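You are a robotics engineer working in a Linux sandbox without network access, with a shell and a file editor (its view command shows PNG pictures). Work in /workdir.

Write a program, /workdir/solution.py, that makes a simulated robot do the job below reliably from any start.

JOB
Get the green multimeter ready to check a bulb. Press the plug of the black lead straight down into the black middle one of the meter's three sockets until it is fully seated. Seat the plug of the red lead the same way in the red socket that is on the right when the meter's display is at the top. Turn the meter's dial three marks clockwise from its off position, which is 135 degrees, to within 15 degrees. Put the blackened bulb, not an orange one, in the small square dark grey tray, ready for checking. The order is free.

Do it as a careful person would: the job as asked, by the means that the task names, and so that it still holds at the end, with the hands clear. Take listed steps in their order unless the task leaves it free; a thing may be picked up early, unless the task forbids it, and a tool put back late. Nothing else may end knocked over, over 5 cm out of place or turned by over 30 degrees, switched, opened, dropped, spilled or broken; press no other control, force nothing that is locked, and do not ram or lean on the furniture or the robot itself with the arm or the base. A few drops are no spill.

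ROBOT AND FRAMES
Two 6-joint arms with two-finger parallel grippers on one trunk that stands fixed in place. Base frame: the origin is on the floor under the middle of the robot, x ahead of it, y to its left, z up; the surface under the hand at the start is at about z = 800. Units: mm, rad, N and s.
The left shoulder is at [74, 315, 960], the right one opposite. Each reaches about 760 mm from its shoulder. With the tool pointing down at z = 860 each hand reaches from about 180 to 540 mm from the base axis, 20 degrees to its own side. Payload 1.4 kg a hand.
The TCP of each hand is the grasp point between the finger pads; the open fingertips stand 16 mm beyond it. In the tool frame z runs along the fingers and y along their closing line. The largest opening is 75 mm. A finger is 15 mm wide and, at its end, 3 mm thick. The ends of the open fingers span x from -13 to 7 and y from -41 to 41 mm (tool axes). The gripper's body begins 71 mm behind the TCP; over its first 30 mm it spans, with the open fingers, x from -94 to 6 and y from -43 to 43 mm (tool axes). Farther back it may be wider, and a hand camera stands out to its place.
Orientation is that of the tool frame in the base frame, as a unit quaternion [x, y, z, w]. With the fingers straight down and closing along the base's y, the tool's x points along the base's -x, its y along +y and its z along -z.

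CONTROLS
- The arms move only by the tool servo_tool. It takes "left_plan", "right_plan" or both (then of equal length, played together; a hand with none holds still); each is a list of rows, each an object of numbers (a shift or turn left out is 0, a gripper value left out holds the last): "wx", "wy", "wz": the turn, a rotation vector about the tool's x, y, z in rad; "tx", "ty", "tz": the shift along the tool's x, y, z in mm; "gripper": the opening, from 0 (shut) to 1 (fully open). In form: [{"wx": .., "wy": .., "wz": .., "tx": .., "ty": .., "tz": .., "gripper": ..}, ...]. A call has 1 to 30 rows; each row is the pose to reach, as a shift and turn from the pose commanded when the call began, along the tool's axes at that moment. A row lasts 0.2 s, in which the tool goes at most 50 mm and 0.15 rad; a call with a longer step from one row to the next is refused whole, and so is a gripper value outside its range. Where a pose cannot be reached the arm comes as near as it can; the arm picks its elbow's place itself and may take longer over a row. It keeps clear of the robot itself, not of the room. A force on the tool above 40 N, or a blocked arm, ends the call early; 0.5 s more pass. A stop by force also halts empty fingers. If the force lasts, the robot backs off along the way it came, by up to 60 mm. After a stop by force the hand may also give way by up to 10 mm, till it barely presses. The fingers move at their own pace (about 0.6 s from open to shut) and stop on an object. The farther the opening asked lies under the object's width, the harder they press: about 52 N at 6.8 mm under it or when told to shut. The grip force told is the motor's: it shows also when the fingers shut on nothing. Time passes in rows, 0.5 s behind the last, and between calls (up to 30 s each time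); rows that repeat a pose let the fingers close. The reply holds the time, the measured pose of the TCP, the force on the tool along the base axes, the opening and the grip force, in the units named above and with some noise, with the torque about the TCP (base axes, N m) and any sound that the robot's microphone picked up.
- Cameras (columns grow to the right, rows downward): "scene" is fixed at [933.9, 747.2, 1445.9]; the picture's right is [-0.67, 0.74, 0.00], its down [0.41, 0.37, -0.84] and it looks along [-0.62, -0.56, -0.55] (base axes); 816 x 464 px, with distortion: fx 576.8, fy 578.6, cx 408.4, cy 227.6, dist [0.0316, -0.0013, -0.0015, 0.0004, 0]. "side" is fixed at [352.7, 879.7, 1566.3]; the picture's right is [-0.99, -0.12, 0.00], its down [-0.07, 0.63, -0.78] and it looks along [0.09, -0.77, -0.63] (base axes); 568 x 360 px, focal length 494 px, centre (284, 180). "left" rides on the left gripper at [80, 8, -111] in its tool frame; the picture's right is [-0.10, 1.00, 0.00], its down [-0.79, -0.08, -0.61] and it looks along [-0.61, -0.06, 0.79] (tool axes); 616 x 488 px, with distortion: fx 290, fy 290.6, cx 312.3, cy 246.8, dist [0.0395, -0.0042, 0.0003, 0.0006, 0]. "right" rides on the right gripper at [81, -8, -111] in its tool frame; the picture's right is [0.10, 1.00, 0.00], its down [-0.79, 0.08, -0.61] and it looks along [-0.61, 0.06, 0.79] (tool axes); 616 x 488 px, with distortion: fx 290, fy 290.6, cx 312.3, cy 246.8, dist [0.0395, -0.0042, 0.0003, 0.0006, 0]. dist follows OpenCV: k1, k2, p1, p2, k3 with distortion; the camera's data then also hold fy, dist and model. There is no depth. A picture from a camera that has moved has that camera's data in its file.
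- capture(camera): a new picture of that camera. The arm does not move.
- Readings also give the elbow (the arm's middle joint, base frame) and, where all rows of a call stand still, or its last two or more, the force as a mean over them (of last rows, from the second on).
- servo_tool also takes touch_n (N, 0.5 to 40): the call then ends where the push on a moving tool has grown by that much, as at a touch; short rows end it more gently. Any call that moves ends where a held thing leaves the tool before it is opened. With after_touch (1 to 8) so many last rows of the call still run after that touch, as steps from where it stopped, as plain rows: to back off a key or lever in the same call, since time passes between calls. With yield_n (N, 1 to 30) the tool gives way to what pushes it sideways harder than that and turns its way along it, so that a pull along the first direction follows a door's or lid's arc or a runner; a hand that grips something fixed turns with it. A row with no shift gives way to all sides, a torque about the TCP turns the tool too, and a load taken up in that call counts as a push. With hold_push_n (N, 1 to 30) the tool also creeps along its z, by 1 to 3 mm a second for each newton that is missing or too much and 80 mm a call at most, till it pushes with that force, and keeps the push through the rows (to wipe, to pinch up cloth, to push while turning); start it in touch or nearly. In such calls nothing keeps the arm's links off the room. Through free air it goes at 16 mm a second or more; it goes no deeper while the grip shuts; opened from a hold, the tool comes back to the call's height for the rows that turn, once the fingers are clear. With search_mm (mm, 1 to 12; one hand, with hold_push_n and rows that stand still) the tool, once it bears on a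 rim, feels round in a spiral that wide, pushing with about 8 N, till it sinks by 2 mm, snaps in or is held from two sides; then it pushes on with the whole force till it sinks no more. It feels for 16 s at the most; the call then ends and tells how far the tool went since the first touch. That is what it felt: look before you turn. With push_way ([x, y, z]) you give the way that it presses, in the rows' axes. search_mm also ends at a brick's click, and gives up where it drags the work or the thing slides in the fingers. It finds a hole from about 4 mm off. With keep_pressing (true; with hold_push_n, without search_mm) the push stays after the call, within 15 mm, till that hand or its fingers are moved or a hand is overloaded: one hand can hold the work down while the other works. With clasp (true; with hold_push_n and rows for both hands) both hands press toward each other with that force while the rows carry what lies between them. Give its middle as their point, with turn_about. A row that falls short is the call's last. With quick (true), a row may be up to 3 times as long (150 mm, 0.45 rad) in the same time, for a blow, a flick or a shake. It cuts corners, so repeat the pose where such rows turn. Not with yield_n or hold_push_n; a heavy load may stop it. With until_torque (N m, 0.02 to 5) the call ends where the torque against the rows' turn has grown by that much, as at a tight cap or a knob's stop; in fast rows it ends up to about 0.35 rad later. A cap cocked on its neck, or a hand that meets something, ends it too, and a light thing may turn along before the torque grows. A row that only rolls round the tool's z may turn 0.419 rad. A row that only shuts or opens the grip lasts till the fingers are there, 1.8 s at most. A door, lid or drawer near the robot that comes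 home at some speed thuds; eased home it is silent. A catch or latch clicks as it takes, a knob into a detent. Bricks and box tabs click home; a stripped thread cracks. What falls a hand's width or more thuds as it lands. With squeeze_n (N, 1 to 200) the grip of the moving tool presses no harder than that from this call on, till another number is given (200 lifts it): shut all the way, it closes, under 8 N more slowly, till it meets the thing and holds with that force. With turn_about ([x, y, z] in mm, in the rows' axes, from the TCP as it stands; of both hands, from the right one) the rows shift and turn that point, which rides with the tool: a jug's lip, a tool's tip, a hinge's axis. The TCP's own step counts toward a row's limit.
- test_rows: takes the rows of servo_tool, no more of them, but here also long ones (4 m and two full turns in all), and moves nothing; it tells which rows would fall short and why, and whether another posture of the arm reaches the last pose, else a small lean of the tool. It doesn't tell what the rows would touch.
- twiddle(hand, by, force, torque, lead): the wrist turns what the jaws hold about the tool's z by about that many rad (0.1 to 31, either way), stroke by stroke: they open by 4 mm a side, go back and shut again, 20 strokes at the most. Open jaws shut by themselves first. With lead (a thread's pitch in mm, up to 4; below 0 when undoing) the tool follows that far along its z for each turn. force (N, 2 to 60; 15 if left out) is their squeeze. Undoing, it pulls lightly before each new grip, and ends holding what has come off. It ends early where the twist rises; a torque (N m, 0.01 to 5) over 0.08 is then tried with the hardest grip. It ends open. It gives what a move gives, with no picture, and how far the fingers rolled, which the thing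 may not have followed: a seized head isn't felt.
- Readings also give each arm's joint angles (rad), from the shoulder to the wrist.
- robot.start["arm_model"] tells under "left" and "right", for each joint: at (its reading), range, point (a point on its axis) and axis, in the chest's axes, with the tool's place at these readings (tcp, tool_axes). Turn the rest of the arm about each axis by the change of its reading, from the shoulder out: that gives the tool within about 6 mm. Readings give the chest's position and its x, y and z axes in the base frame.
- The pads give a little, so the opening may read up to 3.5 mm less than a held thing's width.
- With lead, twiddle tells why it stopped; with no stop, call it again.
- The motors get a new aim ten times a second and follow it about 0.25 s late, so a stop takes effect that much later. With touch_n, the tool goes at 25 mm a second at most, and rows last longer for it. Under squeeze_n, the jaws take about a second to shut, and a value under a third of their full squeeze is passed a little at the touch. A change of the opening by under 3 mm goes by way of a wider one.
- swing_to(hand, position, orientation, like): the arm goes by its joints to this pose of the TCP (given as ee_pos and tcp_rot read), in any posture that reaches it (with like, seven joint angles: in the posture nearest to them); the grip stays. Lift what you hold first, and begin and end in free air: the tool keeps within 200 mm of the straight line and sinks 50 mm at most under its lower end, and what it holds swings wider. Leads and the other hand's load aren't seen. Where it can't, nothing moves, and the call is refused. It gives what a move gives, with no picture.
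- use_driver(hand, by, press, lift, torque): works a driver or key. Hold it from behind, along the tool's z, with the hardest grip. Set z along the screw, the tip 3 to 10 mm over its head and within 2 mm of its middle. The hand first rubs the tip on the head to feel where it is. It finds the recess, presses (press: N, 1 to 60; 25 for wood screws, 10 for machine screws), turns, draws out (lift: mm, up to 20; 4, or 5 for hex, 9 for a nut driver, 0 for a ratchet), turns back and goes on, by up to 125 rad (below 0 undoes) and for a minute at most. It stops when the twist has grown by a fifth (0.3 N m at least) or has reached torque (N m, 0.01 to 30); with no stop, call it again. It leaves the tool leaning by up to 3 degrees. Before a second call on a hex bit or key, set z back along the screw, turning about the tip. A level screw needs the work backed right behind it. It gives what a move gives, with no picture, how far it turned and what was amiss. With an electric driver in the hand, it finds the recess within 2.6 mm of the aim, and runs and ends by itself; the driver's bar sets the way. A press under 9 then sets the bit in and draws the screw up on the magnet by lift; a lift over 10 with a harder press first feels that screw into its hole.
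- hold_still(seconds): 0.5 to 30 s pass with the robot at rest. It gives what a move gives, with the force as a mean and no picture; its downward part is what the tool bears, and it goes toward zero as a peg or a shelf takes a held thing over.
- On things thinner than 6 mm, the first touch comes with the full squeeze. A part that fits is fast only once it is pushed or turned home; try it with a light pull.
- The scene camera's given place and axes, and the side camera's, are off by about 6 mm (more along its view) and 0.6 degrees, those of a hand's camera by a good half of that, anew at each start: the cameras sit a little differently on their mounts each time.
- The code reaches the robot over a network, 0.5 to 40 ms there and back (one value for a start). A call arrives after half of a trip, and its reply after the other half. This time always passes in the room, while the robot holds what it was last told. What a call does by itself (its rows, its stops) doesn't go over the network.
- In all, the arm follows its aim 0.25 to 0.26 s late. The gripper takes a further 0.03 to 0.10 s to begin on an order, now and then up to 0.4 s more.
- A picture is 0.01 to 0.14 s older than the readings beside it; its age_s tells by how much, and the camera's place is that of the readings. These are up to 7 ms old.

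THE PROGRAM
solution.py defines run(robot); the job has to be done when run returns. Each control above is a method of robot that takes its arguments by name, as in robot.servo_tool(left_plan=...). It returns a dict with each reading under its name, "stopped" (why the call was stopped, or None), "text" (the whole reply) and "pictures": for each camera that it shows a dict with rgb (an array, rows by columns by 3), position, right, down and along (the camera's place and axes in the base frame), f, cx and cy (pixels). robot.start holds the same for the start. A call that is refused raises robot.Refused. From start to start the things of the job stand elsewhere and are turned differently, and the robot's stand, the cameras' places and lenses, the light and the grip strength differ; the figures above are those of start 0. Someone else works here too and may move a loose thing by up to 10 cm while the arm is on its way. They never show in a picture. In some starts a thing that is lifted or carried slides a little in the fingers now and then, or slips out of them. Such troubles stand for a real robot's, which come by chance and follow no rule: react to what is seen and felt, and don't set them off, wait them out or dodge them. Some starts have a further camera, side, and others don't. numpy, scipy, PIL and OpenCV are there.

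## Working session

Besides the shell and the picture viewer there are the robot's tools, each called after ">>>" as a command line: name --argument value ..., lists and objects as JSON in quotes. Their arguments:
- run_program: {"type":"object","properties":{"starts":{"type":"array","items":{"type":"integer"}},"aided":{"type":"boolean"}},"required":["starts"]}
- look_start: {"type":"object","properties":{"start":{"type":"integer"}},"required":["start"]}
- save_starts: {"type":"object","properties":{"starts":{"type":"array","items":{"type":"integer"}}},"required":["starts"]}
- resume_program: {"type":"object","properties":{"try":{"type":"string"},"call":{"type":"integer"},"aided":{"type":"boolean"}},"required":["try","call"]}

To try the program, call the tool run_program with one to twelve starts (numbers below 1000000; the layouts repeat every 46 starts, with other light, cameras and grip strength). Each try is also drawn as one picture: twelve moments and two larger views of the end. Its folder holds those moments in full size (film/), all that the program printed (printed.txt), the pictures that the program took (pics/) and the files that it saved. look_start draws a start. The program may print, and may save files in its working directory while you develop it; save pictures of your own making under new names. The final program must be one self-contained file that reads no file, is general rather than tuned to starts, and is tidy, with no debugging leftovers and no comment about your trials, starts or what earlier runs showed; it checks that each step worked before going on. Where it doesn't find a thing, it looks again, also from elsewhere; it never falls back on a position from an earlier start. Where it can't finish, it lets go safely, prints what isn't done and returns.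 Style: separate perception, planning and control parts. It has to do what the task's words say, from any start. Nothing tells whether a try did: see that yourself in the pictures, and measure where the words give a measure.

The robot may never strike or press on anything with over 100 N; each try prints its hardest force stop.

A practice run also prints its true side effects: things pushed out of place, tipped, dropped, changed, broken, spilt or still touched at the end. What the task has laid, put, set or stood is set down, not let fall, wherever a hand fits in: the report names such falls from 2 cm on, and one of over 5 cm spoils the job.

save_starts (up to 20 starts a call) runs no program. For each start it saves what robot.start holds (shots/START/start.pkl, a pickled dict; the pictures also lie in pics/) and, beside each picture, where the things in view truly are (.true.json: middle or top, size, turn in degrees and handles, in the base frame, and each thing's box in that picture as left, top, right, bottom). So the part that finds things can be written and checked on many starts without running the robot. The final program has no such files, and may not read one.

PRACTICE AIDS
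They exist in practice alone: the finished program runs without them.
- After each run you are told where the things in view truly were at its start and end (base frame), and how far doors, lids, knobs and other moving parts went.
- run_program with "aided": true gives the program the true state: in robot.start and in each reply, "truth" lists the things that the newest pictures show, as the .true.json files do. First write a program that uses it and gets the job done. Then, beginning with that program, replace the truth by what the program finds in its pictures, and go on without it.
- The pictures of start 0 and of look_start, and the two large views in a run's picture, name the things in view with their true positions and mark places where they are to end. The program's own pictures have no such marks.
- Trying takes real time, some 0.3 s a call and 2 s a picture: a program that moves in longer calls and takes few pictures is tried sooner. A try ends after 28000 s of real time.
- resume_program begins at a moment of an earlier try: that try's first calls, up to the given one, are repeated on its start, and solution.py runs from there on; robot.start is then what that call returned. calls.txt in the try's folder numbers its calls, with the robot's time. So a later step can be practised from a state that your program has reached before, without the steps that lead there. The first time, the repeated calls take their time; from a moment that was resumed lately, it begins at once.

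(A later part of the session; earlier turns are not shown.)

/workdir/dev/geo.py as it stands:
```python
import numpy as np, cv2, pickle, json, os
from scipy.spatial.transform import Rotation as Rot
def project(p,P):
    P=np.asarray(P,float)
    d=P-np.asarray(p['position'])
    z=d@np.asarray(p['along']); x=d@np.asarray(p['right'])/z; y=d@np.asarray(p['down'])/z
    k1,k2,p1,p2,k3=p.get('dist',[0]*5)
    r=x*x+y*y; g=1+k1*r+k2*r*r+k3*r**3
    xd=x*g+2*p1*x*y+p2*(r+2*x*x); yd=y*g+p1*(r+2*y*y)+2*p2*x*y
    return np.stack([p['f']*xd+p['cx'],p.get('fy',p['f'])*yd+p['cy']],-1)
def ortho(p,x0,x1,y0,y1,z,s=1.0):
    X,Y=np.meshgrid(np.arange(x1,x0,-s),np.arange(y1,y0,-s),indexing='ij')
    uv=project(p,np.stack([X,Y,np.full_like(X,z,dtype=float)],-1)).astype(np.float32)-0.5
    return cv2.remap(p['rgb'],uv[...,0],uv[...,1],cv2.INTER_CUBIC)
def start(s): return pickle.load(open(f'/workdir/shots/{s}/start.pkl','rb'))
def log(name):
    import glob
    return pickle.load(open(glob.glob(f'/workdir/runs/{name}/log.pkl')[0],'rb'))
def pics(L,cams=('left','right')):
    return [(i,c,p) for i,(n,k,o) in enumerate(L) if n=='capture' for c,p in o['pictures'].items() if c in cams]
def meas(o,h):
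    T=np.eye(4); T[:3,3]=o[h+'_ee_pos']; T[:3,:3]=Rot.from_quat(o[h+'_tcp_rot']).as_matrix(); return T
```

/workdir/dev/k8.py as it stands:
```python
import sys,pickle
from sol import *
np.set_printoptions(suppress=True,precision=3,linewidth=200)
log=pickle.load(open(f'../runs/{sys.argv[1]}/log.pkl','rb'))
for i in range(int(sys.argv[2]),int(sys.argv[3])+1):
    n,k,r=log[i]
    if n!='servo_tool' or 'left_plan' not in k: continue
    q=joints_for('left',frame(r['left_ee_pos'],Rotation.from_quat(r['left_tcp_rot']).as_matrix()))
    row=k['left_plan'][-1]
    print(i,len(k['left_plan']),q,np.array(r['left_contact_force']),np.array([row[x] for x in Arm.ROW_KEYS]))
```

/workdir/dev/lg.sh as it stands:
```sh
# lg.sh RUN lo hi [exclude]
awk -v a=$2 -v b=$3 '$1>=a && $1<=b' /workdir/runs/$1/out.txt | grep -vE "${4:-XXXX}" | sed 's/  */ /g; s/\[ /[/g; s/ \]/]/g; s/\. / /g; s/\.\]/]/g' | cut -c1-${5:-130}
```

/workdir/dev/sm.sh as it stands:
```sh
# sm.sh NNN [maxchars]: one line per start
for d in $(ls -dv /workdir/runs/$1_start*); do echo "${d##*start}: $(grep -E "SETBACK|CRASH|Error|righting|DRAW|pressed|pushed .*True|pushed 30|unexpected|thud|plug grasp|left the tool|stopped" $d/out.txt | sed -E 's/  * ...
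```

>>> run_program --starts '[1161,1172,1163,1164,1167,1156,1158,1160,1182,1181,1207,1218]' --aided true

```text
start 1161: the program ran to its end; ended at 361 s after 173 calls; force stops 0; side effects: none; picture: runs/029_start1161/film.png
truly, at the start (base frame, mm): 
truly, at the end (base frame, mm): 
truly, parts that move: green multimeter dial turns from 0 (shut) to 180 (open) degrees: 0 at the start, 0 to 135 on the way, 135 at the end; green multimeter hold button slides from 0 (shut) to 2 (open) mm: -0 at the start, -0 to -0 on the way, -0 at the end; green multimeter light button slides from 0 (shut) to 2 (open) mm: -0 at the start, -0 to -0 on the way, -0 at the end; green multimeter max button slides from 0 (shut) to 2 (open) mm: -0 at the start, -0 to -0 on the way, -0 at the end; green multimeter rel button slides from 0 (shut) to 2 (open) mm: -0 at the start, -0 to -0 on the way, -0 at the end; left bench drawer slides from 0 (shut) to 320 (open) mm: 0 at the start, 0 to 0 on the way, 0 at the end

start 1172: the program ran to its end; ended at 840 s after 405 calls; force stops 0; side effects: none; picture: runs/029_start1172/film.png
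truly, at the start (base frame, mm): black lead plug middle [722.0, 219.0, 816.0], turned -38.0 degrees; green multimeter middle [475.0, 58.0, 819.0], turned 93.0 degrees; red lead plug middle [546.0, 154.0, 815.0], turned -76.0 degrees; green multimeter dial middle [492.0, 59.0, 843.0], turned to 0.0 degrees (shut 0.0, open 180.0); blackened bulb middle [580.0, -101.0, 811.0], turned -90.0 degrees; small tray middle [452.0, -206.0, 810.0], turned 176.0 degrees; green multimeter rel button middle [448.0, 82.0, 840.0], slid to -0.0 (shut 0.0, open 2.0); green multimeter max button middle [448.0, 65.0, 840.0], slid to -0.0 (shut 0.0, open 2.0); green multimeter light button middle [449.0, 48.0, 840.0], slid to -0.0 (shut 0.0, open 2.0); blue ring lug middle [641.0, -376.0, 803.0], turned -85.0 degrees; relay middle [660.0, -250.0, 820.0], turned -40.0 degrees; green multimeter hold button middle [450.0, 32.0, 840.0], slid to -0.0 (shut 0.0, open 2.0); left bench drawer middle [505.0, 140.0, 684.0], slid to 0.0 (shut 0.0, open 320.0); green ring lug middle [675.0, -364.0, 803.0], turned -89.0 degrees; black bench probe middle [677.0, 267.0, 805.0], turned 174.0 degrees; yellow ring lug middle [709.0, -352.0, 803.0], turned -93.0 degrees
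truly, at the end (base frame, mm): black lead plug middle [543.0, 66.0, 841.0], turned -94.0 degrees; green multimeter middle [474.0, 57.0, 819.0], turned 97.0 degrees; red lead plug middle [540.0, 85.0, 841.0], turned -73.0 degrees; green multimeter dial middle [491.0, 59.0, 843.0], turned to 135.0 degrees (shut 0.0, open 180.0); blackened bulb middle [454.0, -205.0, 815.0], turned -145.0 degrees; small tray middle [451.0, -206.0, 810.0], turned 176.0 degrees; green multimeter rel button middle [445.0, 79.0, 840.0], slid to -0.0 (shut 0.0, open 2.0); right bench drawer middle [505.0, -540.0, 684.0], slid to 0.0 (shut 0.0, open 320.0); green multimeter max button middle [447.0, 62.0, 840.0], slid to -0.0 (shut 0.0, open 2.0); blue ring lug middle [641.0, -376.0, 803.0], turned -85.0 degrees; green multimeter light button middle [449.0, 45.0, 840.0], slid to -0.0 (shut 0.0, open 2.0); green multimeter hold button middle [451.0, 29.0, 840.0], slid to -0.0 (shut 0.0, open 2.0); green ring lug middle [675.0, -364.0, 803.0], turned -89.0 degrees; relay middle [660.0, -250.0, 820.0], turned -40.0 degrees; black bench probe middle [657.0, 284.0, 805.0], turned 170.0 degrees; left bench drawer middle [505.0, 140.0, 684.0], slid to 0.0 (shut 0.0, open 320.0)
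truly, parts that move: green multimeter dial turns from 0 (shut) to 180 (open) degrees: 0 at the start, 0 to 135 on the way, 135 at the end; green multimeter rel button slides from 0 (shut) to 2 (open) mm: -0 at the start, -0 to -0 on the way, -0 at the end; green multimeter max button slides from 0 (shut) to 2 (open) mm: -0 at the start, -0 to -0 on the way, -0 at the end; green multimeter light button slides from 0 (shut) to 2 (open) mm: -0 at the start, -0 to -0 on the way, -0 at the end; green multimeter hold button slides from 0 (shut) to 2 (open) mm: -0 at the start, -0 to -0 on the way, -0 at the end; left bench drawer slides from 0 (shut) to 320 (open) mm: 0 at the start, 0 to 0 on the way, 0 at the end; right bench drawer slides from 0 (shut) to 320 (open) mm: 0 at the start, 0 to 0 on the way, 0 at the end; tester power switch turns from -16 (shut) to 16 (open) degrees: -16 at the start, -16 to -16 on the way, -16 at the end

start 1163: the program ran to its end; ended at 418 s after 195 calls; force stops 0; side effects: none; picture: runs/029_start1163/film.png
truly, at the start (base frame, mm): black lead plug middle [614.0, 331.0, 816.0], turned -11.0 degrees; green multimeter middle [516.0, 89.0, 819.0], turned 2.0 degrees; red lead plug middle [519.0, 245.0, 815.0], turned -102.0 degrees; green multimeter dial middle [517.0, 72.0, 843.0], turned to 0.0 degrees (shut 0.0, open 180.0); blackened bulb middle [580.0, -101.0, 811.0], turned -90.0 degrees; small tray middle [475.0, -142.0, 810.0], turned 79.0 degrees; green multimeter hold button middle [490.0, 114.0, 840.0], slid to -0.0 (shut 0.0, open 2.0); green multimeter light button middle [507.0, 115.0, 840.0], slid to -0.0 (shut 0.0, open 2.0); green multimeter max button middle [524.0, 115.0,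 840.0], slid to -0.0 (shut 0.0, open 2.0); green multimeter rel button middle [541.0, 116.0, 840.0], slid to -0.0 (shut 0.0, open 2.0); blue ring lug middle [641.0, -376.0, 803.0], turned -85.0 degrees; relay middle [660.0, -250.0, 820.0], turned -40.0 degrees; left bench drawer middle [505.0, 140.0, 684.0], slid to 0.0 (shut 0.0, open 320.0); black bench probe middle [678.0, 266.0, 805.0], turned 174.0 degrees; indicator bulb middle [707.0, 382.0, 811.0], turned -50.0 degrees; red bench probe middle [678.0, 154.0, 805.0], turned -174.0 degrees
truly, at the end (base frame, mm): black lead plug middle [509.0, 8.0, 841.0], turned -64.0 degrees; green multimeter middle [515.0, 90.0, 819.0], turned 2.0 degrees; red lead plug middle [536.0, 20.0, 841.0], turned -162.0 degrees; green multimeter dial middle [515.0, 73.0, 843.0], turned to 135.0 degrees (shut 0.0, open 180.0); blackened bulb middle [490.0, -139.0, 815.0], turned -70.0 degrees; small tray middle [475.0, -142.0, 810.0], turned 79.0 degrees; green multimeter hold button middle [489.0, 115.0, 840.0], slid to -0.0 (shut 0.0, open 2.0); green multimeter light button middle [506.0, 116.0, 840.0], slid to -0.0 (shut 0.0, open 2.0); green multimeter max button middle [522.0, 116.0, 840.0], slid to -0.0 (shut 0.0, open 2.0); green multimeter rel button middle [539.0, 117.0, 840.0], slid to -0.0 (shut 0.0, open 2.0); right bench drawer middle [505.0, -540.0, 684.0], slid to 0.0 (shut 0.0, open 320.0); blue ring lug middle [641.0, -376.0, 803.0], turned -85.0 degrees; left bench drawer middle [505.0, 140.0, 684.0], slid to 0.0 (shut 0.0, open 320.0); black bench probe middle [667.0, 267.0, 805.0], turned 165.0 degrees; green ring lug middle [675.0, -364.0, 803.0], turned -89.0 degrees; relay middle [660.0, -250.0, 820.0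], turned -40.0 degrees
truly, parts that move: green multimeter dial turns from 0 (shut) to 180 (open) degrees: 0 at the start, 0 to 135 on the way, 135 at the end; green multimeter hold button slides from 0 (shut) to 2 (open) mm: -0 at the start, -0 to -0 on the way, -0 at the end; green multimeter light button slides from 0 (shut) to 2 (open) mm: -0 at the start, -0 to -0 on the way, -0 at the end; green multimeter max button slides from 0 (shut) to 2 (open) mm: -0 at the start, -0 to -0 on the way, -0 at the end; green multimeter rel button slides from 0 (shut) to 2 (open) mm: -0 at the start, -0 to -0 on the way, -0 at the end; left bench drawer slides from 0 (shut) to 320 (open) mm: 0 at the start, 0 to 0 on the way, 0 at the end; right bench drawer slides from 0 (shut) to 320 (open) mm: 0 at the start, 0 to 0 on the way, 0 at the end

start 1164: the program ran to its end; ended at 2424 s after 1122 calls; force stops 0; side effects: bench meter was pushed out of place; picture: runs/029_start1164/film.png
truly, at the start (base frame, mm): 
truly, at the end (base frame, mm): 
truly, parts that move: green multimeter dial turns from 0 (shut) to 180 (open) degrees: 0 at the start, 0 to 135.1 on the way, 135 at the end; green multimeter light button slides from 0 (shut) to 2 (open) mm: -0 at the start, -0 to -0 on the way, -0 at the end; green multimeter hold button slides from 0 (shut) to 2 (open) mm: -0 at the start, -0 to -0 on the way, -0 at the end; green multimeter max button slides from 0 (shut) to 2 (open) mm: -0 at the start, -0 to -0 on the way, -0 at the end; green multimeter rel button slides from 0 (shut) to 2 (open) mm: -0 at the start, -0 to -0 on the way, -0 at the end; left bench drawer slides from 0 (shut) to 320 (open) mm: 0 at the start, 0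 to 0 on the way, 0 at the end

start 1167: the program ran to its end; ended at 476 s after 226 calls; force stops 0; side effects: none; picture: runs/029_start1167/film.png
truly, at the start (base frame, mm): black lead plug middle [613.0, 312.0, 816.0], turned -172.0 degrees; green multimeter middle [488.0, 24.0, 819.0], turned 86.0 degrees; red lead plug middle [554.0, 148.0, 816.0], turned -52.0 degrees; green multimeter dial middle [505.0, 23.0, 843.0], turned to 0.0 degrees (shut 0.0, open 180.0); blackened bulb middle [580.0, -151.0, 811.0], turned -90.0 degrees; small tray middle [425.0, -186.0, 810.0], turned -44.0 degrees; green multimeter rel button middle [464.0, 51.0, 840.0], slid to -0.0 (shut 0.0, open 2.0); relay middle [660.0, -300.0, 820.0], turned -40.0 degrees; green multimeter max button middle [463.0, 34.0, 840.0], slid to -0.0 (shut 0.0, open 2.0); blue ring lug middle [641.0, -426.0, 803.0], turned -85.0 degrees; green multimeter light button middle [461.0, 17.0, 840.0], slid to -0.0 (shut 0.0, open 2.0); green multimeter hold button middle [460.0, 1.0, 840.0], slid to -0.0 (shut 0.0, open 2.0); green ring lug middle [675.0, -414.0, 803.0], turned -89.0 degrees; left bench drawer middle [505.0, 90.0, 684.0], slid to 0.0 (shut 0.0, open 320.0); black bench probe middle [678.0, 216.0, 805.0], turned 174.0 degrees; relay middle [680.0, -170.0, 820.0], turned -76.0 degrees
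truly, at the end (base frame, mm): black lead plug middle [557.0, 28.0, 841.0], turned -104.0 degrees; green multimeter middle [486.0, 24.0, 819.0], turned 91.0 degrees; red lead plug middle [555.0, 47.0, 841.0], turned -86.0 degrees; green multimeter dial middle [503.0, 25.0, 843.0], turned to 135.1 degrees (shut 0.0, open 180.0); blackened bulb middle [442.0, -182.0, 815.0], turned 30.0 degrees; small tray middle [425.0, -186.0, 810.0], turned -44.0 degrees; blue ring lug middle [641.0, -426.0, 803.0], turned -85.0 degrees; relay middle [660.0, -300.0, 820.0], turned -40.0 degrees; right bench drawer middle [505.0, -590.0, 684.0], slid to 0.0 (shut 0.0, open 320.0); green ring lug middle [675.0, -414.0, 803.0], turned -89.0 degrees; green multimeter rel button middle [460.0, 49.0, 840.0], slid to -0.0 (shut 0.0, open 2.0); green multimeter hold button middle [461.0, -2.0, 840.0], slid to -0.0 (shut 0.0, open 2.0); green multimeter max button middle [460.0, 32.0, 840.0], slid to -0.0 (shut 0.0, open 2.0); yellow ring lug middle [709.0, -402.0, 803.0], turned -93.0 degrees; green multimeter light button middle [460.0, 15.0, 840.0], slid to -0.0 (shut 0.0, open 2.0)
truly, parts that move: green multimeter dial turns from 0 (shut) to 180 (open) degrees: 0 at the start, 0 to 135.1 on the way, 135.1 at the end; green multimeter rel button slides from 0 (shut) to 2 (open) mm: -0 at the start, -0 to -0 on the way, -0 at the end; green multimeter max button slides from 0 (shut) to 2 (open) mm: -0 at the start, -0 to -0 on the way, -0 at the end; green multimeter light button slides from 0 (shut) to 2 (open) mm: -0 at the start, -0 to -0 on the way, -0 at the end; green multimeter hold button slides from 0 (shut) to 2 (open) mm: -0 at the start, -0 to -0 on the way, -0 at the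 end; left bench drawer slides from 0 (shut) to 320 (open) mm: 0 at the start, 0 to 0 on the way, 0 at the end; right bench drawer slides from 0 (shut) to 320 (open) mm: 0 at the start, 0 to 0 on the way, 0 at the end

start 1156: the program ran to its end; ended at 370 s after 179 calls; force stops 0; side effects: none; picture: runs/029_start1156/film.png
truly, at the start (base frame, mm): 
truly, at the end (base frame, mm): 
truly, parts that move: green multimeter dial turns from 0 (shut) to 180 (open) degrees: 0 at the start, 0 to 135 on the way, 135 at the end; green multimeter light button slides from 0 (shut) to 2 (open) mm: -0 at the start, -0 to -0 on the way, -0 at the end; green multimeter max button slides from 0 (shut) to 2 (open) mm: -0 at the start, -0 to -0 on the way, -0 at the end; green multimeter hold button slides from 0 (shut) to 2 (open) mm: -0 at the start, -0 to -0 on the way, -0 at the end; green multimeter rel button slides from 0 (shut) to 2 (open) mm: -0 at the start, -0 to -0 on the way, -0 at the end; left bench drawer slides from 0 (shut) to 320 (open) mm: 0 at the start, 0 to 0 on the way, 0 at the end

start 1158: the program ran to its end; ended at 338 s after 166 calls; force stops 0; side effects: none; picture: runs/029_start1158/film.png
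truly, at the start (base frame, mm): 
truly, at the end (base frame, mm): black lead plug middle [471.0, -3.0, 841.0], turned -156.0 degrees; green multimeter middle [451.0, 64.0, 819.0], turned 17.0 degrees; red lead plug middle [490.0, 2.0, 841.0], turned -144.0 degrees; green multimeter dial middle [456.0, 47.0, 843.0], turned to 134.9 degrees (shut 0.0, open 180.0); blackened bulb middle [430.0, -270.0, 815.0], turned 26.0 degrees; small tray middle [415.0, -270.0, 810.0], turned 73.0 degrees; green multimeter hold button middle [420.0, 81.0, 840.0], slid to -0.0 (shut 0.0, open 2.0); green multimeter light button middle [436.0, 86.0, 840.0], slid to -0.0 (shut 0.0, open 2.0); green multimeter max button middle [452.0, 91.0, 840.0], slid to -0.0 (shut 0.0, open 2.0); green multimeter rel button middle [468.0, 96.0, 840.0], slid to -0.0 (shut 0.0, open 2.0); blue ring lug middle [641.0, -476.0, 803.0], turned -85.0 degrees; relay middle [660.0, -350.0, 820.0], turned -40.0 degrees; green ring lug middle [675.0, -464.0, 803.0], turned -89.0 degrees; right bench drawer middle [505.0, -640.0, 684.0], slid to 0.0 (shut 0.0, open 320.0)
truly, parts that move: green multimeter dial turns from 0 (shut) to 180 (open) degrees: 0 at the start, 0 to 135.6 on the way, 134.9 at the end; green multimeter hold button slides from 0 (shut) to 2 (open) mm: -0 at the start, -0 to -0 on the way, -0 at the end; green multimeter light button slides from 0 (shut) to 2 (open) mm: -0 at the start, -0 to -0 on the way, -0 at the end; green multimeter max button slides from 0 (shut) to 2 (open) mm: -0 at the start, -0 to -0 on the way, -0 at the end; green multimeter rel button slides from 0 (shut) to 2 (open) mm: -0 at the start, -0 to -0 on the way, -0 at the end; left bench drawer slides from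 0 (shut) to 320 (open) mm: 0 at the start, 0 to 0 on the way, 0 at the end; right bench drawer slides from 0 (shut) to 320 (open) mm: 0 at the start, 0 to 0 on the way, 0 at the end

start 1160: the program ran to its end; ended at 671 s after 324 calls; force stops 0; side effects: none; picture: runs/029_start1160/film.png
truly, at the start (base frame, mm): black lead plug middle [525.0, 264.0, 816.0], turned 75.0 degrees; green multimeter middle [624.0, 43.0, 819.0], turned 89.0 degrees; red lead plug middle [508.0, 221.0, 816.0], turned 49.0 degrees; green multimeter dial middle [641.0, 43.0, 843.0], turned to 0.0 degrees (shut 0.0, open 180.0); blackened bulb middle [580.0, -101.0, 811.0], turned -90.0 degrees; small tray middle [404.0, -21.0, 810.0], turned 178.0 degrees; blue ring lug middle [641.0, -376.0, 803.0], turned -85.0 degrees; relay middle [660.0, -250.0, 820.0], turned -40.0 degrees; left bench drawer middle [505.0, 140.0, 684.0], slid to 0.0 (shut 0.0, open 320.0); green ring lug middle [675.0, -364.0, 803.0], turned -89.0 degrees; black bench probe middle [678.0, 266.0, 805.0], turned 174.0 degrees; green multimeter rel button middle [598.0, 69.0, 840.0], slid to -0.0 (shut 0.0, open 2.0); green multimeter max button middle [598.0, 52.0, 840.0], slid to -0.0 (shut 0.0, open 2.0); yellow ring lug middle [709.0, -352.0, 803.0], turned -93.0 degrees; right bench drawer middle [505.0, -540.0, 684.0], slid to 0.0 (shut 0.0, open 320.0); indicator bulb middle [707.0, 382.0, 811.0], turned -50.0 degrees
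truly, at the end (base frame, mm): black lead plug middle [698.0, 72.0, 841.0], turned 87.0 degrees; green multimeter middle [617.0, 44.0, 819.0], turned 112.0 degrees; red lead plug middle [690.0, 94.0, 841.0], turned 96.0 degrees; green multimeter dial middle [633.0, 50.0, 843.0], turned to 135.0 degrees (shut 0.0, open 180.0); blackened bulb middle [415.0, -17.0, 815.0], turned -158.0 degrees; small tray middle [404.0, -21.0, 810.0], turned 178.0 degrees; blue ring lug middle [641.0, -376.0, 803.0], turned -85.0 degrees; right bench drawer middle [505.0, -540.0, 684.0], slid to 0.0 (shut 0.0, open 320.0); green ring lug middle [675.0, -364.0, 803.0], turned -89.0 degrees; relay middle [660.0, -250.0, 820.0], turned -40.0 degrees; yellow ring lug middle [709.0, -352.0, 803.0], turned -93.0 degrees; left bench drawer middle [505.0, 140.0, 684.0], slid to 0.0 (shut 0.0, open 320.0); socket wrench middle [665.0, -584.0, 806.0], turned -81.0 degrees
truly, parts that move: green multimeter dial turns from 0 (shut) to 180 (open) degrees: 0 at the start, 0 to 135.2 on the way, 135 at the end; left bench drawer slides from 0 (shut) to 320 (open) mm: 0 at the start, 0 to 0 on the way, 0 at the end; green multimeter rel button slides from 0 (shut) to 2 (open) mm: -0 at the start, -0 to -0 on the way, -0 at the end; green multimeter max button slides from 0 (shut) to 2 (open) mm: -0 at the start, -0 to -0 on the way, -0 at the end; right bench drawer slides from 0 (shut) to 320 (open) mm: 0 at the start, 0 to 0 on the way, 0 at the end; green multimeter hold button slides from 0 (shut) to 2 (open) mm: -0 at the start, -0 to -0 on the way, -0 at the end; green multimeter light button slides from 0 (shut) to 2 (open) mm: -0 at the start, -0 to -0 on the way, -0 at the end; tester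 power switch turns from -16 (shut) to 16 (open) degrees: -16 at the start, -16 to -16 on the way, -16 at the end

start 1182: the program ran to its end; ended at 379 s after 186 calls; force stops 0; side effects: none; picture: runs/029_start1182/film.png
truly, at the start (base frame, mm): 
truly, at the end (base frame, mm): black lead plug middle [652.0, 24.0, 841.0], turned 74.0 degrees; green multimeter middle [566.0, 32.0, 819.0], turned 86.0 degrees; red lead plug middle [653.0, 46.0, 841.0], turned 75.0 degrees; green multimeter dial middle [583.0, 31.0, 843.0], turned to 135.0 degrees (shut 0.0, open 180.0); blackened bulb middle [381.0, -166.0, 815.0], turned 142.0 degrees; small tray middle [364.0, -168.0, 810.0], turned 97.0 degrees; blue ring lug middle [591.0, -376.0, 803.0], turned -85.0 degrees; right bench drawer middle [455.0, -540.0, 684.0], slid to 0.0 (shut 0.0, open 320.0); green ring lug middle [625.0, -364.0, 803.0], turned -89.0 degrees; relay middle [610.0, -250.0, 820.0], turned -40.0 degrees; indicator bulb middle [657.0, 382.0, 811.0], turned -50.0 degrees; black bench probe middle [627.0, 261.0, 805.0], turned 176.0 degrees; yellow ring lug middle [659.0, -352.0, 803.0], turned -93.0 degrees; socket wrench middle [615.0, -584.0, 806.0], turned -81.0 degrees; left bench drawer middle [455.0, 140.0, 684.0], slid to 0.0 (shut 0.0, open 320.0); blue phase wire middle [673.0, -479.0, 804.0]
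truly, parts that move: green multimeter dial turns from 0 (shut) to 180 (open) degrees: 0 at the start, 0 to 135 on the way, 135 at the end; left bench drawer slides from 0 (shut) to 320 (open) mm: 0 at the start, 0 to 0 on the way, 0 at the end; green multimeter rel button slides from 0 (shut) to 2 (open) mm: -0 at the start, -0 to -0 on the way, -0 at the end; green multimeter max button slides from 0 (shut) to 2 (open) mm: -0 at the start, -0 to -0 on the way, -0 at the end; green multimeter light button slides from 0 (shut) to 2 (open) mm: -0 at the start, -0 to -0 on the way, -0 at the end; green multimeter hold button slides from 0 (shut) to 2 (open) mm: -0 at the start, -0 to -0 on the way, -0 at the end; tester power switch turns from -16 (shut) to 16 (open) degrees: -16 at the start, -16 to -16 on the way, -16 at the end; right bench drawer slides from 0 (shut) to 320 (open) mm: 0 at the start, 0 to 0 on the way, 0 at the end

start 1181: the program ran to its end; ended at 400 s after 196 calls; force stops 0; side effects: none; picture: runs/029_start1181/film.png
truly, at the start (base frame, mm): 
truly, at the end (base frame, mm): 
truly, parts that move: green multimeter dial turns from 0 (shut) to 180 (open) degrees: 0 at the start, 0 to 135 on the way, 135 at the end; green multimeter hold button slides from 0 (shut) to 2 (open) mm: -0 at the start, -0 to -0 on the way, -0 at the end; green multimeter light button slides from 0 (shut) to 2 (open) mm: -0 at the start, -0 to -0 on the way, -0 at the end; green multimeter max button slides from 0 (shut) to 2 (open) mm: -0 at the start, -0 to -0 on the way, -0 at the end; green multimeter rel button slides from 0 (shut) to 2 (open) mm: -0 at the start, -0 to -0 on the way, -0 at the end; left bench drawer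 slides from 0 (shut) to 320 (open) mm: 0 at the start, 0 to 0 on the way, 0 at the end; tester power switch turns from -16 (shut) to 16 (open) degrees: -16 at the start, -16 to -16 on the way, -16 at the end

start 1207: the program ran to its end; ended at 482 s after 231 calls; force stops 0; side effects: none; picture: runs/029_start1207/film.png
truly, at the start (base frame, mm): black lead plug middle [463.0, 221.0, 816.0], turned 11.0 degrees; green multimeter middle [463.0, 31.0, 819.0], turned -17.0 degrees; red lead plug middle [520.0, 175.0, 815.0], turned -111.0 degrees; green multimeter dial middle [458.0, 15.0, 843.0], turned to 0.0 degrees (shut 0.0, open 180.0); blackened bulb middle [530.0, -151.0, 811.0], turned -90.0 degrees; small tray middle [391.0, -193.0, 810.0], turned 161.0 degrees; relay middle [610.0, -300.0, 820.0], turned -40.0 degrees; green multimeter hold button middle [446.0, 64.0, 840.0], slid to -0.0 (shut 0.0, open 2.0); blue ring lug middle [591.0, -426.0, 803.0], turned -85.0 degrees; green multimeter light button middle [462.0, 59.0, 840.0], slid to -0.0 (shut 0.0, open 2.0); green multimeter max button middle [478.0, 54.0, 840.0], slid to -0.0 (shut 0.0, open 2.0); black bench probe middle [628.0, 216.0, 805.0], turned 174.0 degrees; green ring lug middle [625.0, -414.0, 803.0], turned -89.0 degrees; green multimeter rel button middle [495.0, 49.0, 840.0], slid to -0.0 (shut 0.0, open 2.0); relay middle [630.0, -170.0, 820.0], turned -76.0 degrees; indicator bulb middle [657.0, 332.0, 811.0], turned -50.0 degrees
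truly, at the end (base frame, mm): 
truly, parts that move: green multimeter dial turns from 0 (shut) to 180 (open) degrees: 0 at the start, 0 to 135 on the way, 135 at the end; green multimeter hold button slides from 0 (shut) to 2 (open) mm: -0 at the start, -0 to -0 on the way, -0 at the end; green multimeter light button slides from 0 (shut) to 2 (open) mm: -0 at the start, -0 to -0 on the way, -0 at the end; green multimeter max button slides from 0 (shut) to 2 (open) mm: -0 at the start, -0 to -0 on the way, -0 at the end; green multimeter rel button slides from 0 (shut) to 2 (open) mm: -0 at the start, -0 to -0 on the way, -0 at the end; left bench drawer slides from 0 (shut) to 320 (open) mm: 0 at the start, 0 to 0 on the way, 0 at the end

start 1218: the program ran to its end; ended at 822 s after 396 calls; force stops 0; side effects: none; picture: runs/029_start1218/film.png
truly, at the start (base frame, mm): black lead plug middle [722.0, 219.0, 816.0], turned -38.0 degrees; green multimeter middle [475.0, 58.0, 819.0], turned 93.0 degrees; red lead plug middle [546.0, 154.0, 815.0], turned -76.0 degrees; green multimeter dial middle [492.0, 59.0, 843.0], turned to 0.0 degrees (shut 0.0, open 180.0); blackened bulb middle [580.0, -101.0, 811.0], turned -90.0 degrees; small tray middle [452.0, -206.0, 810.0], turned 176.0 degrees; green multimeter rel button middle [448.0, 82.0, 840.0], slid to -0.0 (shut 0.0, open 2.0); green multimeter max button middle [448.0, 65.0, 840.0], slid to -0.0 (shut 0.0, open 2.0); green multimeter light button middle [449.0, 48.0, 840.0], slid to -0.0 (shut 0.0, open 2.0); relay middle [660.0, -250.0, 820.0], turned -40.0 degrees; green multimeter hold button middle [450.0, 32.0, 840.0], slid to -0.0 (shut 0.0, open 2.0);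 left bench drawer middle [505.0, 140.0, 684.0], slid to 0.0 (shut 0.0, open 320.0); black bench probe middle [677.0, 267.0, 805.0], turned 174.0 degrees; right bench drawer middle [505.0, -540.0, 684.0], slid to 0.0 (shut 0.0, open 320.0); indicator bulb middle [707.0, 382.0, 811.0], turned -50.0 degrees; red bench probe middle [678.0, 154.0, 805.0], turned -174.0 degrees
truly, at the end (base frame, mm): black lead plug middle [544.0, 66.0, 841.0], turned -83.0 degrees; green multimeter middle [475.0, 57.0, 819.0], turned 98.0 degrees; red lead plug middle [542.0, 85.0, 841.0], turned -64.0 degrees; green multimeter dial middle [492.0, 59.0, 843.0], turned to 135.0 degrees (shut 0.0, open 180.0); blackened bulb middle [462.0, -204.0, 815.0], turned 166.0 degrees; small tray middle [451.0, -206.0, 810.0], turned 176.0 degrees; green multimeter rel button middle [446.0, 78.0, 840.0], slid to -0.0 (shut 0.0, open 2.0); right bench drawer middle [505.0, -540.0, 684.0], slid to 0.0 (shut 0.0, open 320.0); blue ring lug middle [641.0, -376.0, 803.0], turned -85.0 degrees; green multimeter max button middle [448.0, 61.0, 840.0], slid to -0.0 (shut 0.0, open 2.0); green multimeter light button middle [450.0, 45.0, 840.0], slid to -0.0 (shut 0.0, open 2.0); green multimeter hold button middle [453.0, 28.0, 840.0], slid to -0.0 (shut 0.0, open 2.0); green ring lug middle [675.0, -364.0, 803.0], turned -89.0 degrees; relay middle [660.0, -250.0, 820.0], turned -40.0 degrees; black bench probe middle [658.0, 291.0, 805.0], turned 165.0 degrees; left bench drawer middle [505.0, 140.0, 684.0], slid to 0.0 (shut 0.0, open 320.0)
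truly, parts that move: green multimeter dial turns from 0 (shut) to 180 (open) degrees: 0 at the start, 0 to 135 on the way, 135 at the end; green multimeter rel button slides from 0 (shut) to 2 (open) mm: -0 at the start, -0 to -0 on the way, -0 at the end; green multimeter max button slides from 0 (shut) to 2 (open) mm: -0 at the start, -0 to -0 on the way, -0 at the end; green multimeter light button slides from 0 (shut) to 2 (open) mm: -0 at the start, -0 to -0 on the way, -0 at the end; green multimeter hold button slides from 0 (shut) to 2 (open) mm: -0 at the start, -0 to -0 on the way, -0 at the end; left bench drawer slides from 0 (shut) to 320 (open) mm: 0 at the start, 0 to 0 on the way, 0 at the end; right bench drawer slides from 0 (shut) to 320 (open) mm: 0 at the start, 0 to 0 on the way, 0 at the end; tester power switch turns from -16 (shut) to 16 (open) degrees: -16 at the start, -16 to -16 on the way, -16 at the end
```

```bash
cd /workdir/dev; python fin.py 029; sh sm.sh 029 900
```

```text
1156  r(21,-78,841) b(-1,-78,841) bulb 16/815 gmeter 1/0 stray 0/0 rprobe 1/-1 bprobe 1/0
1158  r(22,-79,841) b(1,-78,841) bulb 15/815 gmeter 1/0 stray 0/0 rprobe 0/-1 bprobe 5/-1
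1160  r(21,-78,841) b(-1,-78,841) bulb 12/815 gmeter 7/23 stray 0/0 bprobe 45/-4 rprobe 13/-8
1161  r(22,-78,841) b(-0,-78,841) bulb 16/815 gmeter 1/0 stray 0/0 bprobe 1/0 rprobe 3/-2
1163  r(21,-79,841) b(-1,-78,841) bulb 15/815 gmeter 1/0 stray 0/0 bprobe 11/-9 rprobe 1/-1
1164  r(22,-79,841) b(-1,-79,842) bulb 7/815 gmeter 56/12 stray 0/0 rprobe 10/3 bprobe 25/12
1167  r(22,-78,841) b(1,-79,841) bulb 17/815 gmeter 2/5 stray 0/0 bprobe 8/6 rprobe 1/-1
1172  r(21,-77,841) b(-1,-78,841) bulb 3/815 gmeter 1/4 stray 1/0 bprobe 26/-4 rprobe 24/3
1181  r(22,-78,841) b(0,-78,841) bulb 10/815 gmeter 2/-1 stray 0/0 rprobe 16/-1 bprobe 5/3
1182  r(22,-78,841) b(-0,-78,841) bulb 17/815 gmeter 1/0 stray 0/0 bprobe 5/2 rprobe 1/0
1207  r(22,-78,841) b(-0,-78,841) bulb 9/815 gmeter 1/0 stray 0/0 bprobe 1/1 rprobe 6/-1
1218  r(21,-78,841) b(-1,-78,841) bulb 11/815 gmeter 1/5 stray 1/0 bprobe 31/-9 rprobe 18/2
1156: 88 l33k30t0;[0.6 0.2 -7.];121 P12 snap;134 l37k0t0;[0.8 0.3 -7.7];165 P12 snap;
1158: 59 l37k0t-180;[4.2 -0.2 -5.3];90 P12 snap;103 l29k0t180;[0. -1. 0.6];[4.6 -0. 0.8];[3.2 -0.2 -5.];152 P12 snap;
1160: 75 stopped in row 5 (left hand): the held th;138 l37k0t0;[0.1 0.4 -1.5];[1.5 0.4 -7.9];182 P12 snap;199 !there is no way to grip the black plug;199 righting;215 l41k0t0;224 !fingers got no good hold on the black p;232 !there is no way to grip the black plug;232 righting;249 l41k0t0;[1.4 -0.2 -3.2];[2.5 0.1 -9.2];289 P12 snap;
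1161: 77 l37k0t-180;[0.4 -1.9 0.2];[4.2 -1.2 -6.];116 P12 snap;129 l33k0t0;[-0.5 0.5 -6.8];159 P12 snap;
1163: 78 l37k0t-180;[1.2 -0.6 -6.6];107 P12 snap;120 l37k-10t-180;[0.5 1.9 0.1];[5.3 -3.2 0.3];[1.2 0. -3.2];181 P12 snap;
1164: 84 l45k0t-180;[1.5 -0.6 0.4];[5.4 -0.6 0.4];[3.8 -0.5 -5.6];136 P12 snap;137 stopped in row 16 (left hand): the arm w;158 l45k-10t180;[-1.8 0.4 -1.6];[2.7 -0.5 -1.4];[3.3 0.2 -1.5];[0.9 0.6 -7.3];229 stopped in row 6 (left hand): the arm wa;231 stopped in row 22 (left hand): the arm w;233 stopped in row 23 (left hand): the arm w;[2.6 -0. -1.6];[0.9 -0.1 -8.1];262 stopped in row 6 (left hand): the arm wa;264 stopped in row 23 (left hand): the arm w;[0.7 -0. -7.3];292 P30 False -9.16;318 unexpected;324 unexpected;330 unexpected;336 unexpected;342 unexpected;348 unexpected;348 !black plug could not be brought over it;365 !there is no way to grip the black plug;365 righting;375 !fingers missed the black plug;401 !there is no way to grip the black plug;401 righting;418 l37k0t180;427 !fingers got no good hold on the black p;445 !there is no way to grip the black plug;445 righting;453 !fingers 
1167: 83 l37k0t-180;[-0.4 0. 0.2];[0.8 2. 0.4];[5. -1.3 0.3];[3.9 -0.3 -5.6];152 P12 snap;165 l37k20t180;[0.8 0.4 1.3];[4.5 -0.2 -4.5];212 P12 snap;
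1172: 80 l33k0t-180;[1.4 2.2 1.1];[3.7 -0.4 -4.6];121 P12 snap;134 !there is no way to grip the black plug;134 righting;153 l33k0t180;[-2.4 1.2 6.9];[2.8 -0.1 7.6];[1.9 -0.1 7.6];[-0.3 -0.5 7.2];[4.5 -0.6 7.7];[0.4 0.3 7.3];[2.4 1.9 7.5];[5.2 1.3 7.8];[2.6 -1.9 7.6];[4.6 0.2 7.7];[8.1 -0.4 8.];[-0.6 1.2 7.3];[0.2 -0.8 7.4];[6.8 -1.9 7.9];332 !black plug did not find its socket;346 l33k0t180;[1.6 1.1 1.1];[4.4 -0.2 -4.5];391 P12 snap;
1181: 87 l37k10t-180;[0.8 -0.1 -7.3];113 P12 snap;126 l37k0t180;146 unexpected;150 unexpected;[1. -1.6 0.7];[3.9 -0.2 -5.3];182 P12 snap;
1182: 96 l45k0t0;[-0.4 0.4 -6.4];125 P12 snap;126 stopped in row 16 (left hand): the arm w;138 l45k0t0;[2.1 0.1 -8.];169 stopped in row 7 (left hand): the arm wa;171 heard: snap stopped in row 23 (left hand;172 P15 snap;173 stopped in row 23 (left hand): the arm w;
1207: 83 l37k0t-180;[2. -1.7 2.4];[4.5 -0.7 -3.6];128 P12 snap;141 l33k0t0;[1.7 5.6 -1.];[0.9 -1.8 -0.9];[-0.5 -1.1 -1.];[-0.7 -1.5 -1.];[-0.7 0.6 -6.8];217 P12 snap;
1218: 81 l37k0t-180;[4.7 -0.5 -5.2];109 P12 snap;126 !there is no way to grip the black plug;126 righting;142 l33k0t180;[1.4 1.7 2.3];[3.3 -0.5 2.5];[4.4 -1.1 2.7];[1.1 -2.5 2.4];[8.8 -2.2 3.1];[1.1 -1.6 2.5];[5.8 2.3 2.8];[5.9 0.7 2.8];[0.5 -0.5 2.5];[7.6 1.2 2.9];[2.7 1.7 2.6];[8.8 0.6 3.1];[2.4 0.6 2.7];[7.3 -0.7 3.];323 !black plug did not find its socket;338 l33k0t180;[-0.2 0.3 1.3];[4. -0.3 -4.4];382 P12 snap;
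```

```bash
cd /workdir/dev; sh lg.sh 029_start1164 130 140 "settled\|meter fit" 220; echo; sh lg.sh 029_start1164 150 300 "settled\|meter fit\|aim\|landed\|sighting" 260; python k8.py 029_start1164 226 236
```

```text
132 landed [-1.1 0.8 -2.9]
133 TRUE red lead plug [600.0, -9.0, 848.0] -108.0 3
134 meter fit 56 0.6 [0.4 2.1 -1.5 0.3 -0.3 -0.2]
134 pressed [3.8 -0.5 -5.6]
135 TRUE red lead plug [599.0, -8.0, 841.0] -108.0 2
135 reply heard: snap
136 meter fit 65 0.65 [1.1 2.7 -3.9 0.7 -0.6 -0.1]
136 pushed 12 True -12.37
137 reply stopped in row 16 (left hand): the arm was blocked; the commanded pose is now the measured one
138 meter fit 61 0.61 [-0.2 -0.2 -0.3 0.2 -0.2 -0]
138 pushed 15 False -12.29

150 spot_plug black 1 0.82 [660 162 799 23 2 -4] 0.81 [645 163 800 24 36 2]
152 meter fit 87 0.71 [-1.4 -0.5 -2.6 -0.8 -0.6 -0.3]
154 meter fit none
154 spot_plug black 2 0.55 [585 190 795 16 49 -1] 0.47 [628 190 800 28 57 -14]
156 meter fit 119 0.88 [1.2 0.3 1 0.4 0.2 0.2]
158 meter fit none
158 spot_plug black 2 0.57 [638 185 798 6 48 -25] 0.52 [592 188 789 41 -10 161]
158 plug grasp lean 45 skew -10 trail 180 tail 244
160 meter fit none
160 follow black 0.92 44 0.92 [2.6 -1.2 -1.5 0 2.4 1.1]
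162 settled [-0.7 0.8 -0.1]
163 meter fit none
163 follow black 0.94 45 0.92 [-0.1 -0.3 -0.3 -0.4 0.3 0.3]
166 settled [0.2 -0.2 0.1]
167 meter fit none
167 follow black 0.91 45 0.88 [-1.8 0.5 -0.9 -0.1 -0.8 0.8]
169 settled [-1.2 -0.1 -0.2]
170 grip left 8.8 56.8
172 meter fit none
172 sighting 0.84 [0.5 -0.4 -0.2 -0.3 -1.9 -11.6]
172 follow black 0.76 23 1.0 [0.2 -0.4 -0.2 -0.3 -1.6 -14.7]
173 TRUE black lead plug [442.0, 91.0, 949.0] -26.0 2
174 TRUE black lead plug [588.0, -33.0, 962.0] -102.0 1
175 TRUE black lead plug [594.0, -34.0, 882.0] -102.0 1
176 meter fit 35 0.71 [0.1 -0.3 -0.6 -2.8 1 1.7]
176 sighting 0.61 [0.3 0.2 -0.3 0.2 -2.9 -2.7]
177 TRUE black lead plug [596.0, -31.0, 863.0] -102.0 0
178 TRUE black lead plug [599.0, -32.0, 875.0] -102.0 1
179 TRUE black lead plug [598.0, -31.0, 866.0] -102.0 1
179 settled [0.6 -0.5 -1.6]
180 meter fit 39 0.61 [-0.9 -2 -0.8 -0.1 0.3 -0.9]
180 sighting 0.69 [-0.1 0.1 0.6 0 3.1 -0.7]
181 settled [-0.1 -0.1 0.3]
182 meter fit 44 0.64 [-0.1 -0.5 -0.6 -0.2 0 1.5]
182 sighting 0.69 [-0.4 0.1 0.5 0.1 3 -0.5]
182 aim [2.2 0 -1]
183 TRUE black lead plug [599.0, -31.0, 860.0] -103.0 1
188 TRUE black lead plug [601.0, -32.0, 854.0] -104.0 1
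188 landed [2.3 -2.5 -1.1]
190 meter fit 56 0.7 [-0.1 0.9 -1.5 0.1 -0.3 0.5]
190 pressed [-1.8 0.4 -1.6]
193 TRUE black lead plug [600.0, -30.0, 860.0] -103.0 2
193 settled [0.1 0.2 0.3]
194 meter fit 47 0.7 [-1.2 0.4 -0.4 -1.3 -0.1 1]
194 sighting 0.77 [-0.9 -0.1 0.4 -0.1 3.7 0.8]
194 aim [4.4 -0.2 -1.6]
195 TRUE black bench probe [630.0, 155.0, 805.0] 179.0 3
200 TRUE black lead plug [597.0, -29.0, 854.0] -104.0 1
200 landed [0.4 -0.8 -1.4]
202 meter fit 57 0.66 [-0 1.1 -1.6 0.9 -0.3 -0.2]
202 pressed [2.7 -0.5 -1.4]
206 TRUE black lead plug [601.0, -29.0, 860.0] -104.0 2
206 settled [1.1 0.4 0.2]
207 meter fit 47 0.71 [-0.6 0.3 -0 -0.9 -0.2 0.4]
207 sighting 0.69 [-0.9 -0 0.5 -0 3.8 0.2]
207 aim [3.1 0.2 -1.4]
209 TRUE black lead plug [597.0, -29.0, 855.0] -104.0 1
210 TRUE black lead plug [600.0, -31.0, 861.0] -104.0 2
213 TRUE black lead plug [597.0, -30.0, 854.0] -104.0 1
213 landed [0.3 -0.1 -2.1]
215 meter fit 55 0.62 [0.4 0.7 -1.5 1.1 -0.1 -0]
215 pressed [3.3 0.2 -1.5]
219 TRUE black lead plug [600.0, -30.0, 861.0] -104.0 2
219 settled [0.7 0.3 -0.3]
220 meter fit 48 0.72 [-0.4 -0.4 -0.7 -0.4 0.2 0.4]
220 sighting 0.65 [-1.4 -0.1 0.3 -0.1 3.8 0.6]
220 aim [2.5 0.2 -1.4]
226 TRUE black lead plug [598.0, -30.0, 854.0] -104.0 2
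226 landed [0.4 -0.4 -1.6]
227 TRUE black lead plug [597.0, -30.0, 848.0] -105.0 1
228 meter fit 47 0.55 [1.8 2.1 -0.6 1.5 -0.2 -0.3]
228 pressed [0.9 0.6 -7.3]
229 reply stopped in row 6 (left hand): the arm was blocked; the commanded pose is now the measured one
230 meter fit none
230 pushed 12 False -8.06
231 reply stopped in row 22 (left hand): the arm was blocked; the commanded pose is now the measured one
232 meter fit none
232 pushed 15 False -7.37
233 TRUE black lead plug [606.0, -35.0, 850.0] -105.0 5
233 TRUE green multimeter [537.0, -35.0, 819.0] 88.0 0
233 TRUE red lead plug [608.0, -13.0, 841.0] -109.0 1
233 reply stopped in row 23 (left hand): the arm was blocked; the commanded pose is now the measured one
234 meter fit none
234 pushed 18 False -5.9
237 TRUE black lead plug [600.0, -31.0, 852.0] -105.0 3
237 TRUE green multimeter [531.0, -33.0, 819.0] 89.0 0
237 TRUE red lead plug [602.0, -9.0, 841.0] -107.0 1
238 TRUE black lead plug [594.0, -28.0, 854.0] -105.0 1
240 TRUE black lead plug [599.0, -30.0, 859.0] -105.0 2
240 settled [-0.2 0.2 -1]
241 meter fit 42 0.57 [0.7 0.6 0.5 1.4 0.2 -1.5]
241 sighting 0.61 [-0.1 0.1 0.6 0 3 -0.4]
241 aim [2.5 0.2 -1.5]
247 landed [-0.4 1.2 -1.3]
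248 TRUE black lead plug [597.0, -28.0, 853.0] -105.0 1
249 meter fit 48 0.54 [1.9 0.4 -1.7 0.5 -0.2 1.5]
249 pressed [2.6 -0 -1.6]
251 TRUE black lead plug [597.0, -27.0, 859.0] -105.0 1
252 settled [-1 -0.5 0.7]
253 meter fit 41 0.56 [1.4 -0.5 -0.2 0.2 -0 0.9]
253 sighting 0.65 [-0.1 0 0.5 0 2.9 -0.4]
253 aim [1.4 0.3 -1.5]
259 TRUE black lead plug [599.0, -28.0, 851.0] -106.0 1
259 landed [-0.4 0.4 -3]
260 TRUE red lead plug [598.0, -1.0, 841.0] -105.0 1
261 meter fit 48 0.54 [0.7 3.1 -0.9 0.2 -0.2 2.3]
261 pressed [0.9 -0.1 -8.1]
262 reply stopped in row 6 (left hand): the arm was blocked; the commanded pose is now the measured one
263 meter fit 44 0.53 [0.3 -1.8 0.1 0.5 -0.1 1.7]
263 pushed 12 False -6.49
264 TRUE black lead plug [605.0, -27.0, 849.0] -105.0 3
264 TRUE red lead plug [606.0, -5.0, 841.0] -105.0 1
264 reply stopped in row 23 (left hand): the arm was blocked; the commanded pose is now the measured one
265 meter fit none
265 pushed 15 False -5.32
268 TRUE red lead plug [600.0, -2.0, 841.0] -104.0 1
269 TRUE black lead plug [593.0, -23.0, 849.0] -106.0 2
269 TRUE green multimeter [522.0, -29.0, 819.0] 93.0 0
269 TRUE red lead plug [591.0, -1.0, 841.0] -104.0 1
271 TRUE red lead plug [597.0, -5.0, 841.0] -105.0 1
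271 settled [-2.5 1.4 -9.5]
272 meter fit 46 0.59 [-1.6 2.6 1 0.1 -0.1 2.8]
272 sighting 0.55 [0 0 -0.5 0.1 -2.3 -6.4]
272 aim [1.2 0.3 -1.5]
278 landed [-1.7 2.2 -5.5]
280 meter fit 46 0.53 [3.4 2 -1.7 0.4 -0.1 0.7]
280 pressed [0.7 -0 -7.3]
282 meter fit 48 0.51 [3.4 3.7 -4.1 0.9 -0.5 0.9]
282 pushed 12 False -8.73
284 meter fit none
284 pushed 15 False -13.18
286 meter fit 49 0.52 [4 3.5 -4.4 0.9 -0.8 1.5]
286 pushed 18 False -8.98
288 meter fit 48 0.5 [4.9 2.4 -4.3 0.9 -0.6 1.5]
288 pushed 22 False -9.15
290 meter fit 51 0.53 [4.4 2.7 -4.4 1 -0.6 1.5]
290 pushed 26 False -9.08
292 meter fit 49 0.52 [4.3 2.8 -4.5 0.9 -0.7 1.5]
292 pushed 30 False -9.16
295 TRUE red lead plug [593.0, 1.0, 843.0] -103.0 1
296 TRUE red lead plug [593.0, -3.0, 848.0] -104.0 1
297 TRUE black lead plug [595.0, -26.0, 858.0] -104.0 0
297 TRUE green multimeter [526.0, -31.0, 824.0] 92.0 3
298 settled [-0.9 -0.2 -1.1]
299 meter fit none
299 sighting 0.51 [1.2 0 -0.4 0 -2.6 -0.8]
300 TRUE black lead plug [594.0, -25.0, 874.0] -104.0 1
300 TRUE green multimeter [527.0, -30.0, 833.0] 93.0 8
300 TRUE red lead plug [592.0, -3.0, 865.0] -104.0 7
226 6 [-0.564  1.009  0.92   0.429 -0.141 -0.223] [0.2 0.  1.3] [18.52   2.314 13.366 -0.008  0.036  0.005]
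227 18 [-0.563  1.014  0.932  0.419 -0.135 -0.218] [ 0.4 -0.2  2.3] [35.234  7.313  5.676 -0.018  0.103  0.02 ]
229 6 [-0.565  1.004  0.963  0.373 -0.144 -0.221] [-0.2  0.   0.6] [70.869 11.739 22.544 -0.043  0.173  0.022]
231 22 [-0.569  0.996  0.99   0.329 -0.159 -0.227] [-1.1 -0.2  1.5] [120.788  22.661  18.482  -0.072   0.328   0.044]
233 23 [-0.567  0.992  1.008  0.288 -0.156 -0.227] [-1.1  0.2  0.8] [124.606  24.357  13.666  -0.066   0.358   0.054]
235 3 [-0.566  0.993  1.003  0.299 -0.155 -0.227] [-8.9  5.4  0.9] [10.246  1.836  2.243 -0.005  0.028  0.005]
236 3 [-0.567  0.992  1.     0.308 -0.156 -0.228] [-6.4  3.3 -0.1] [-9.343 -0.972 -2.95   0.004 -0.021 -0.005]
```

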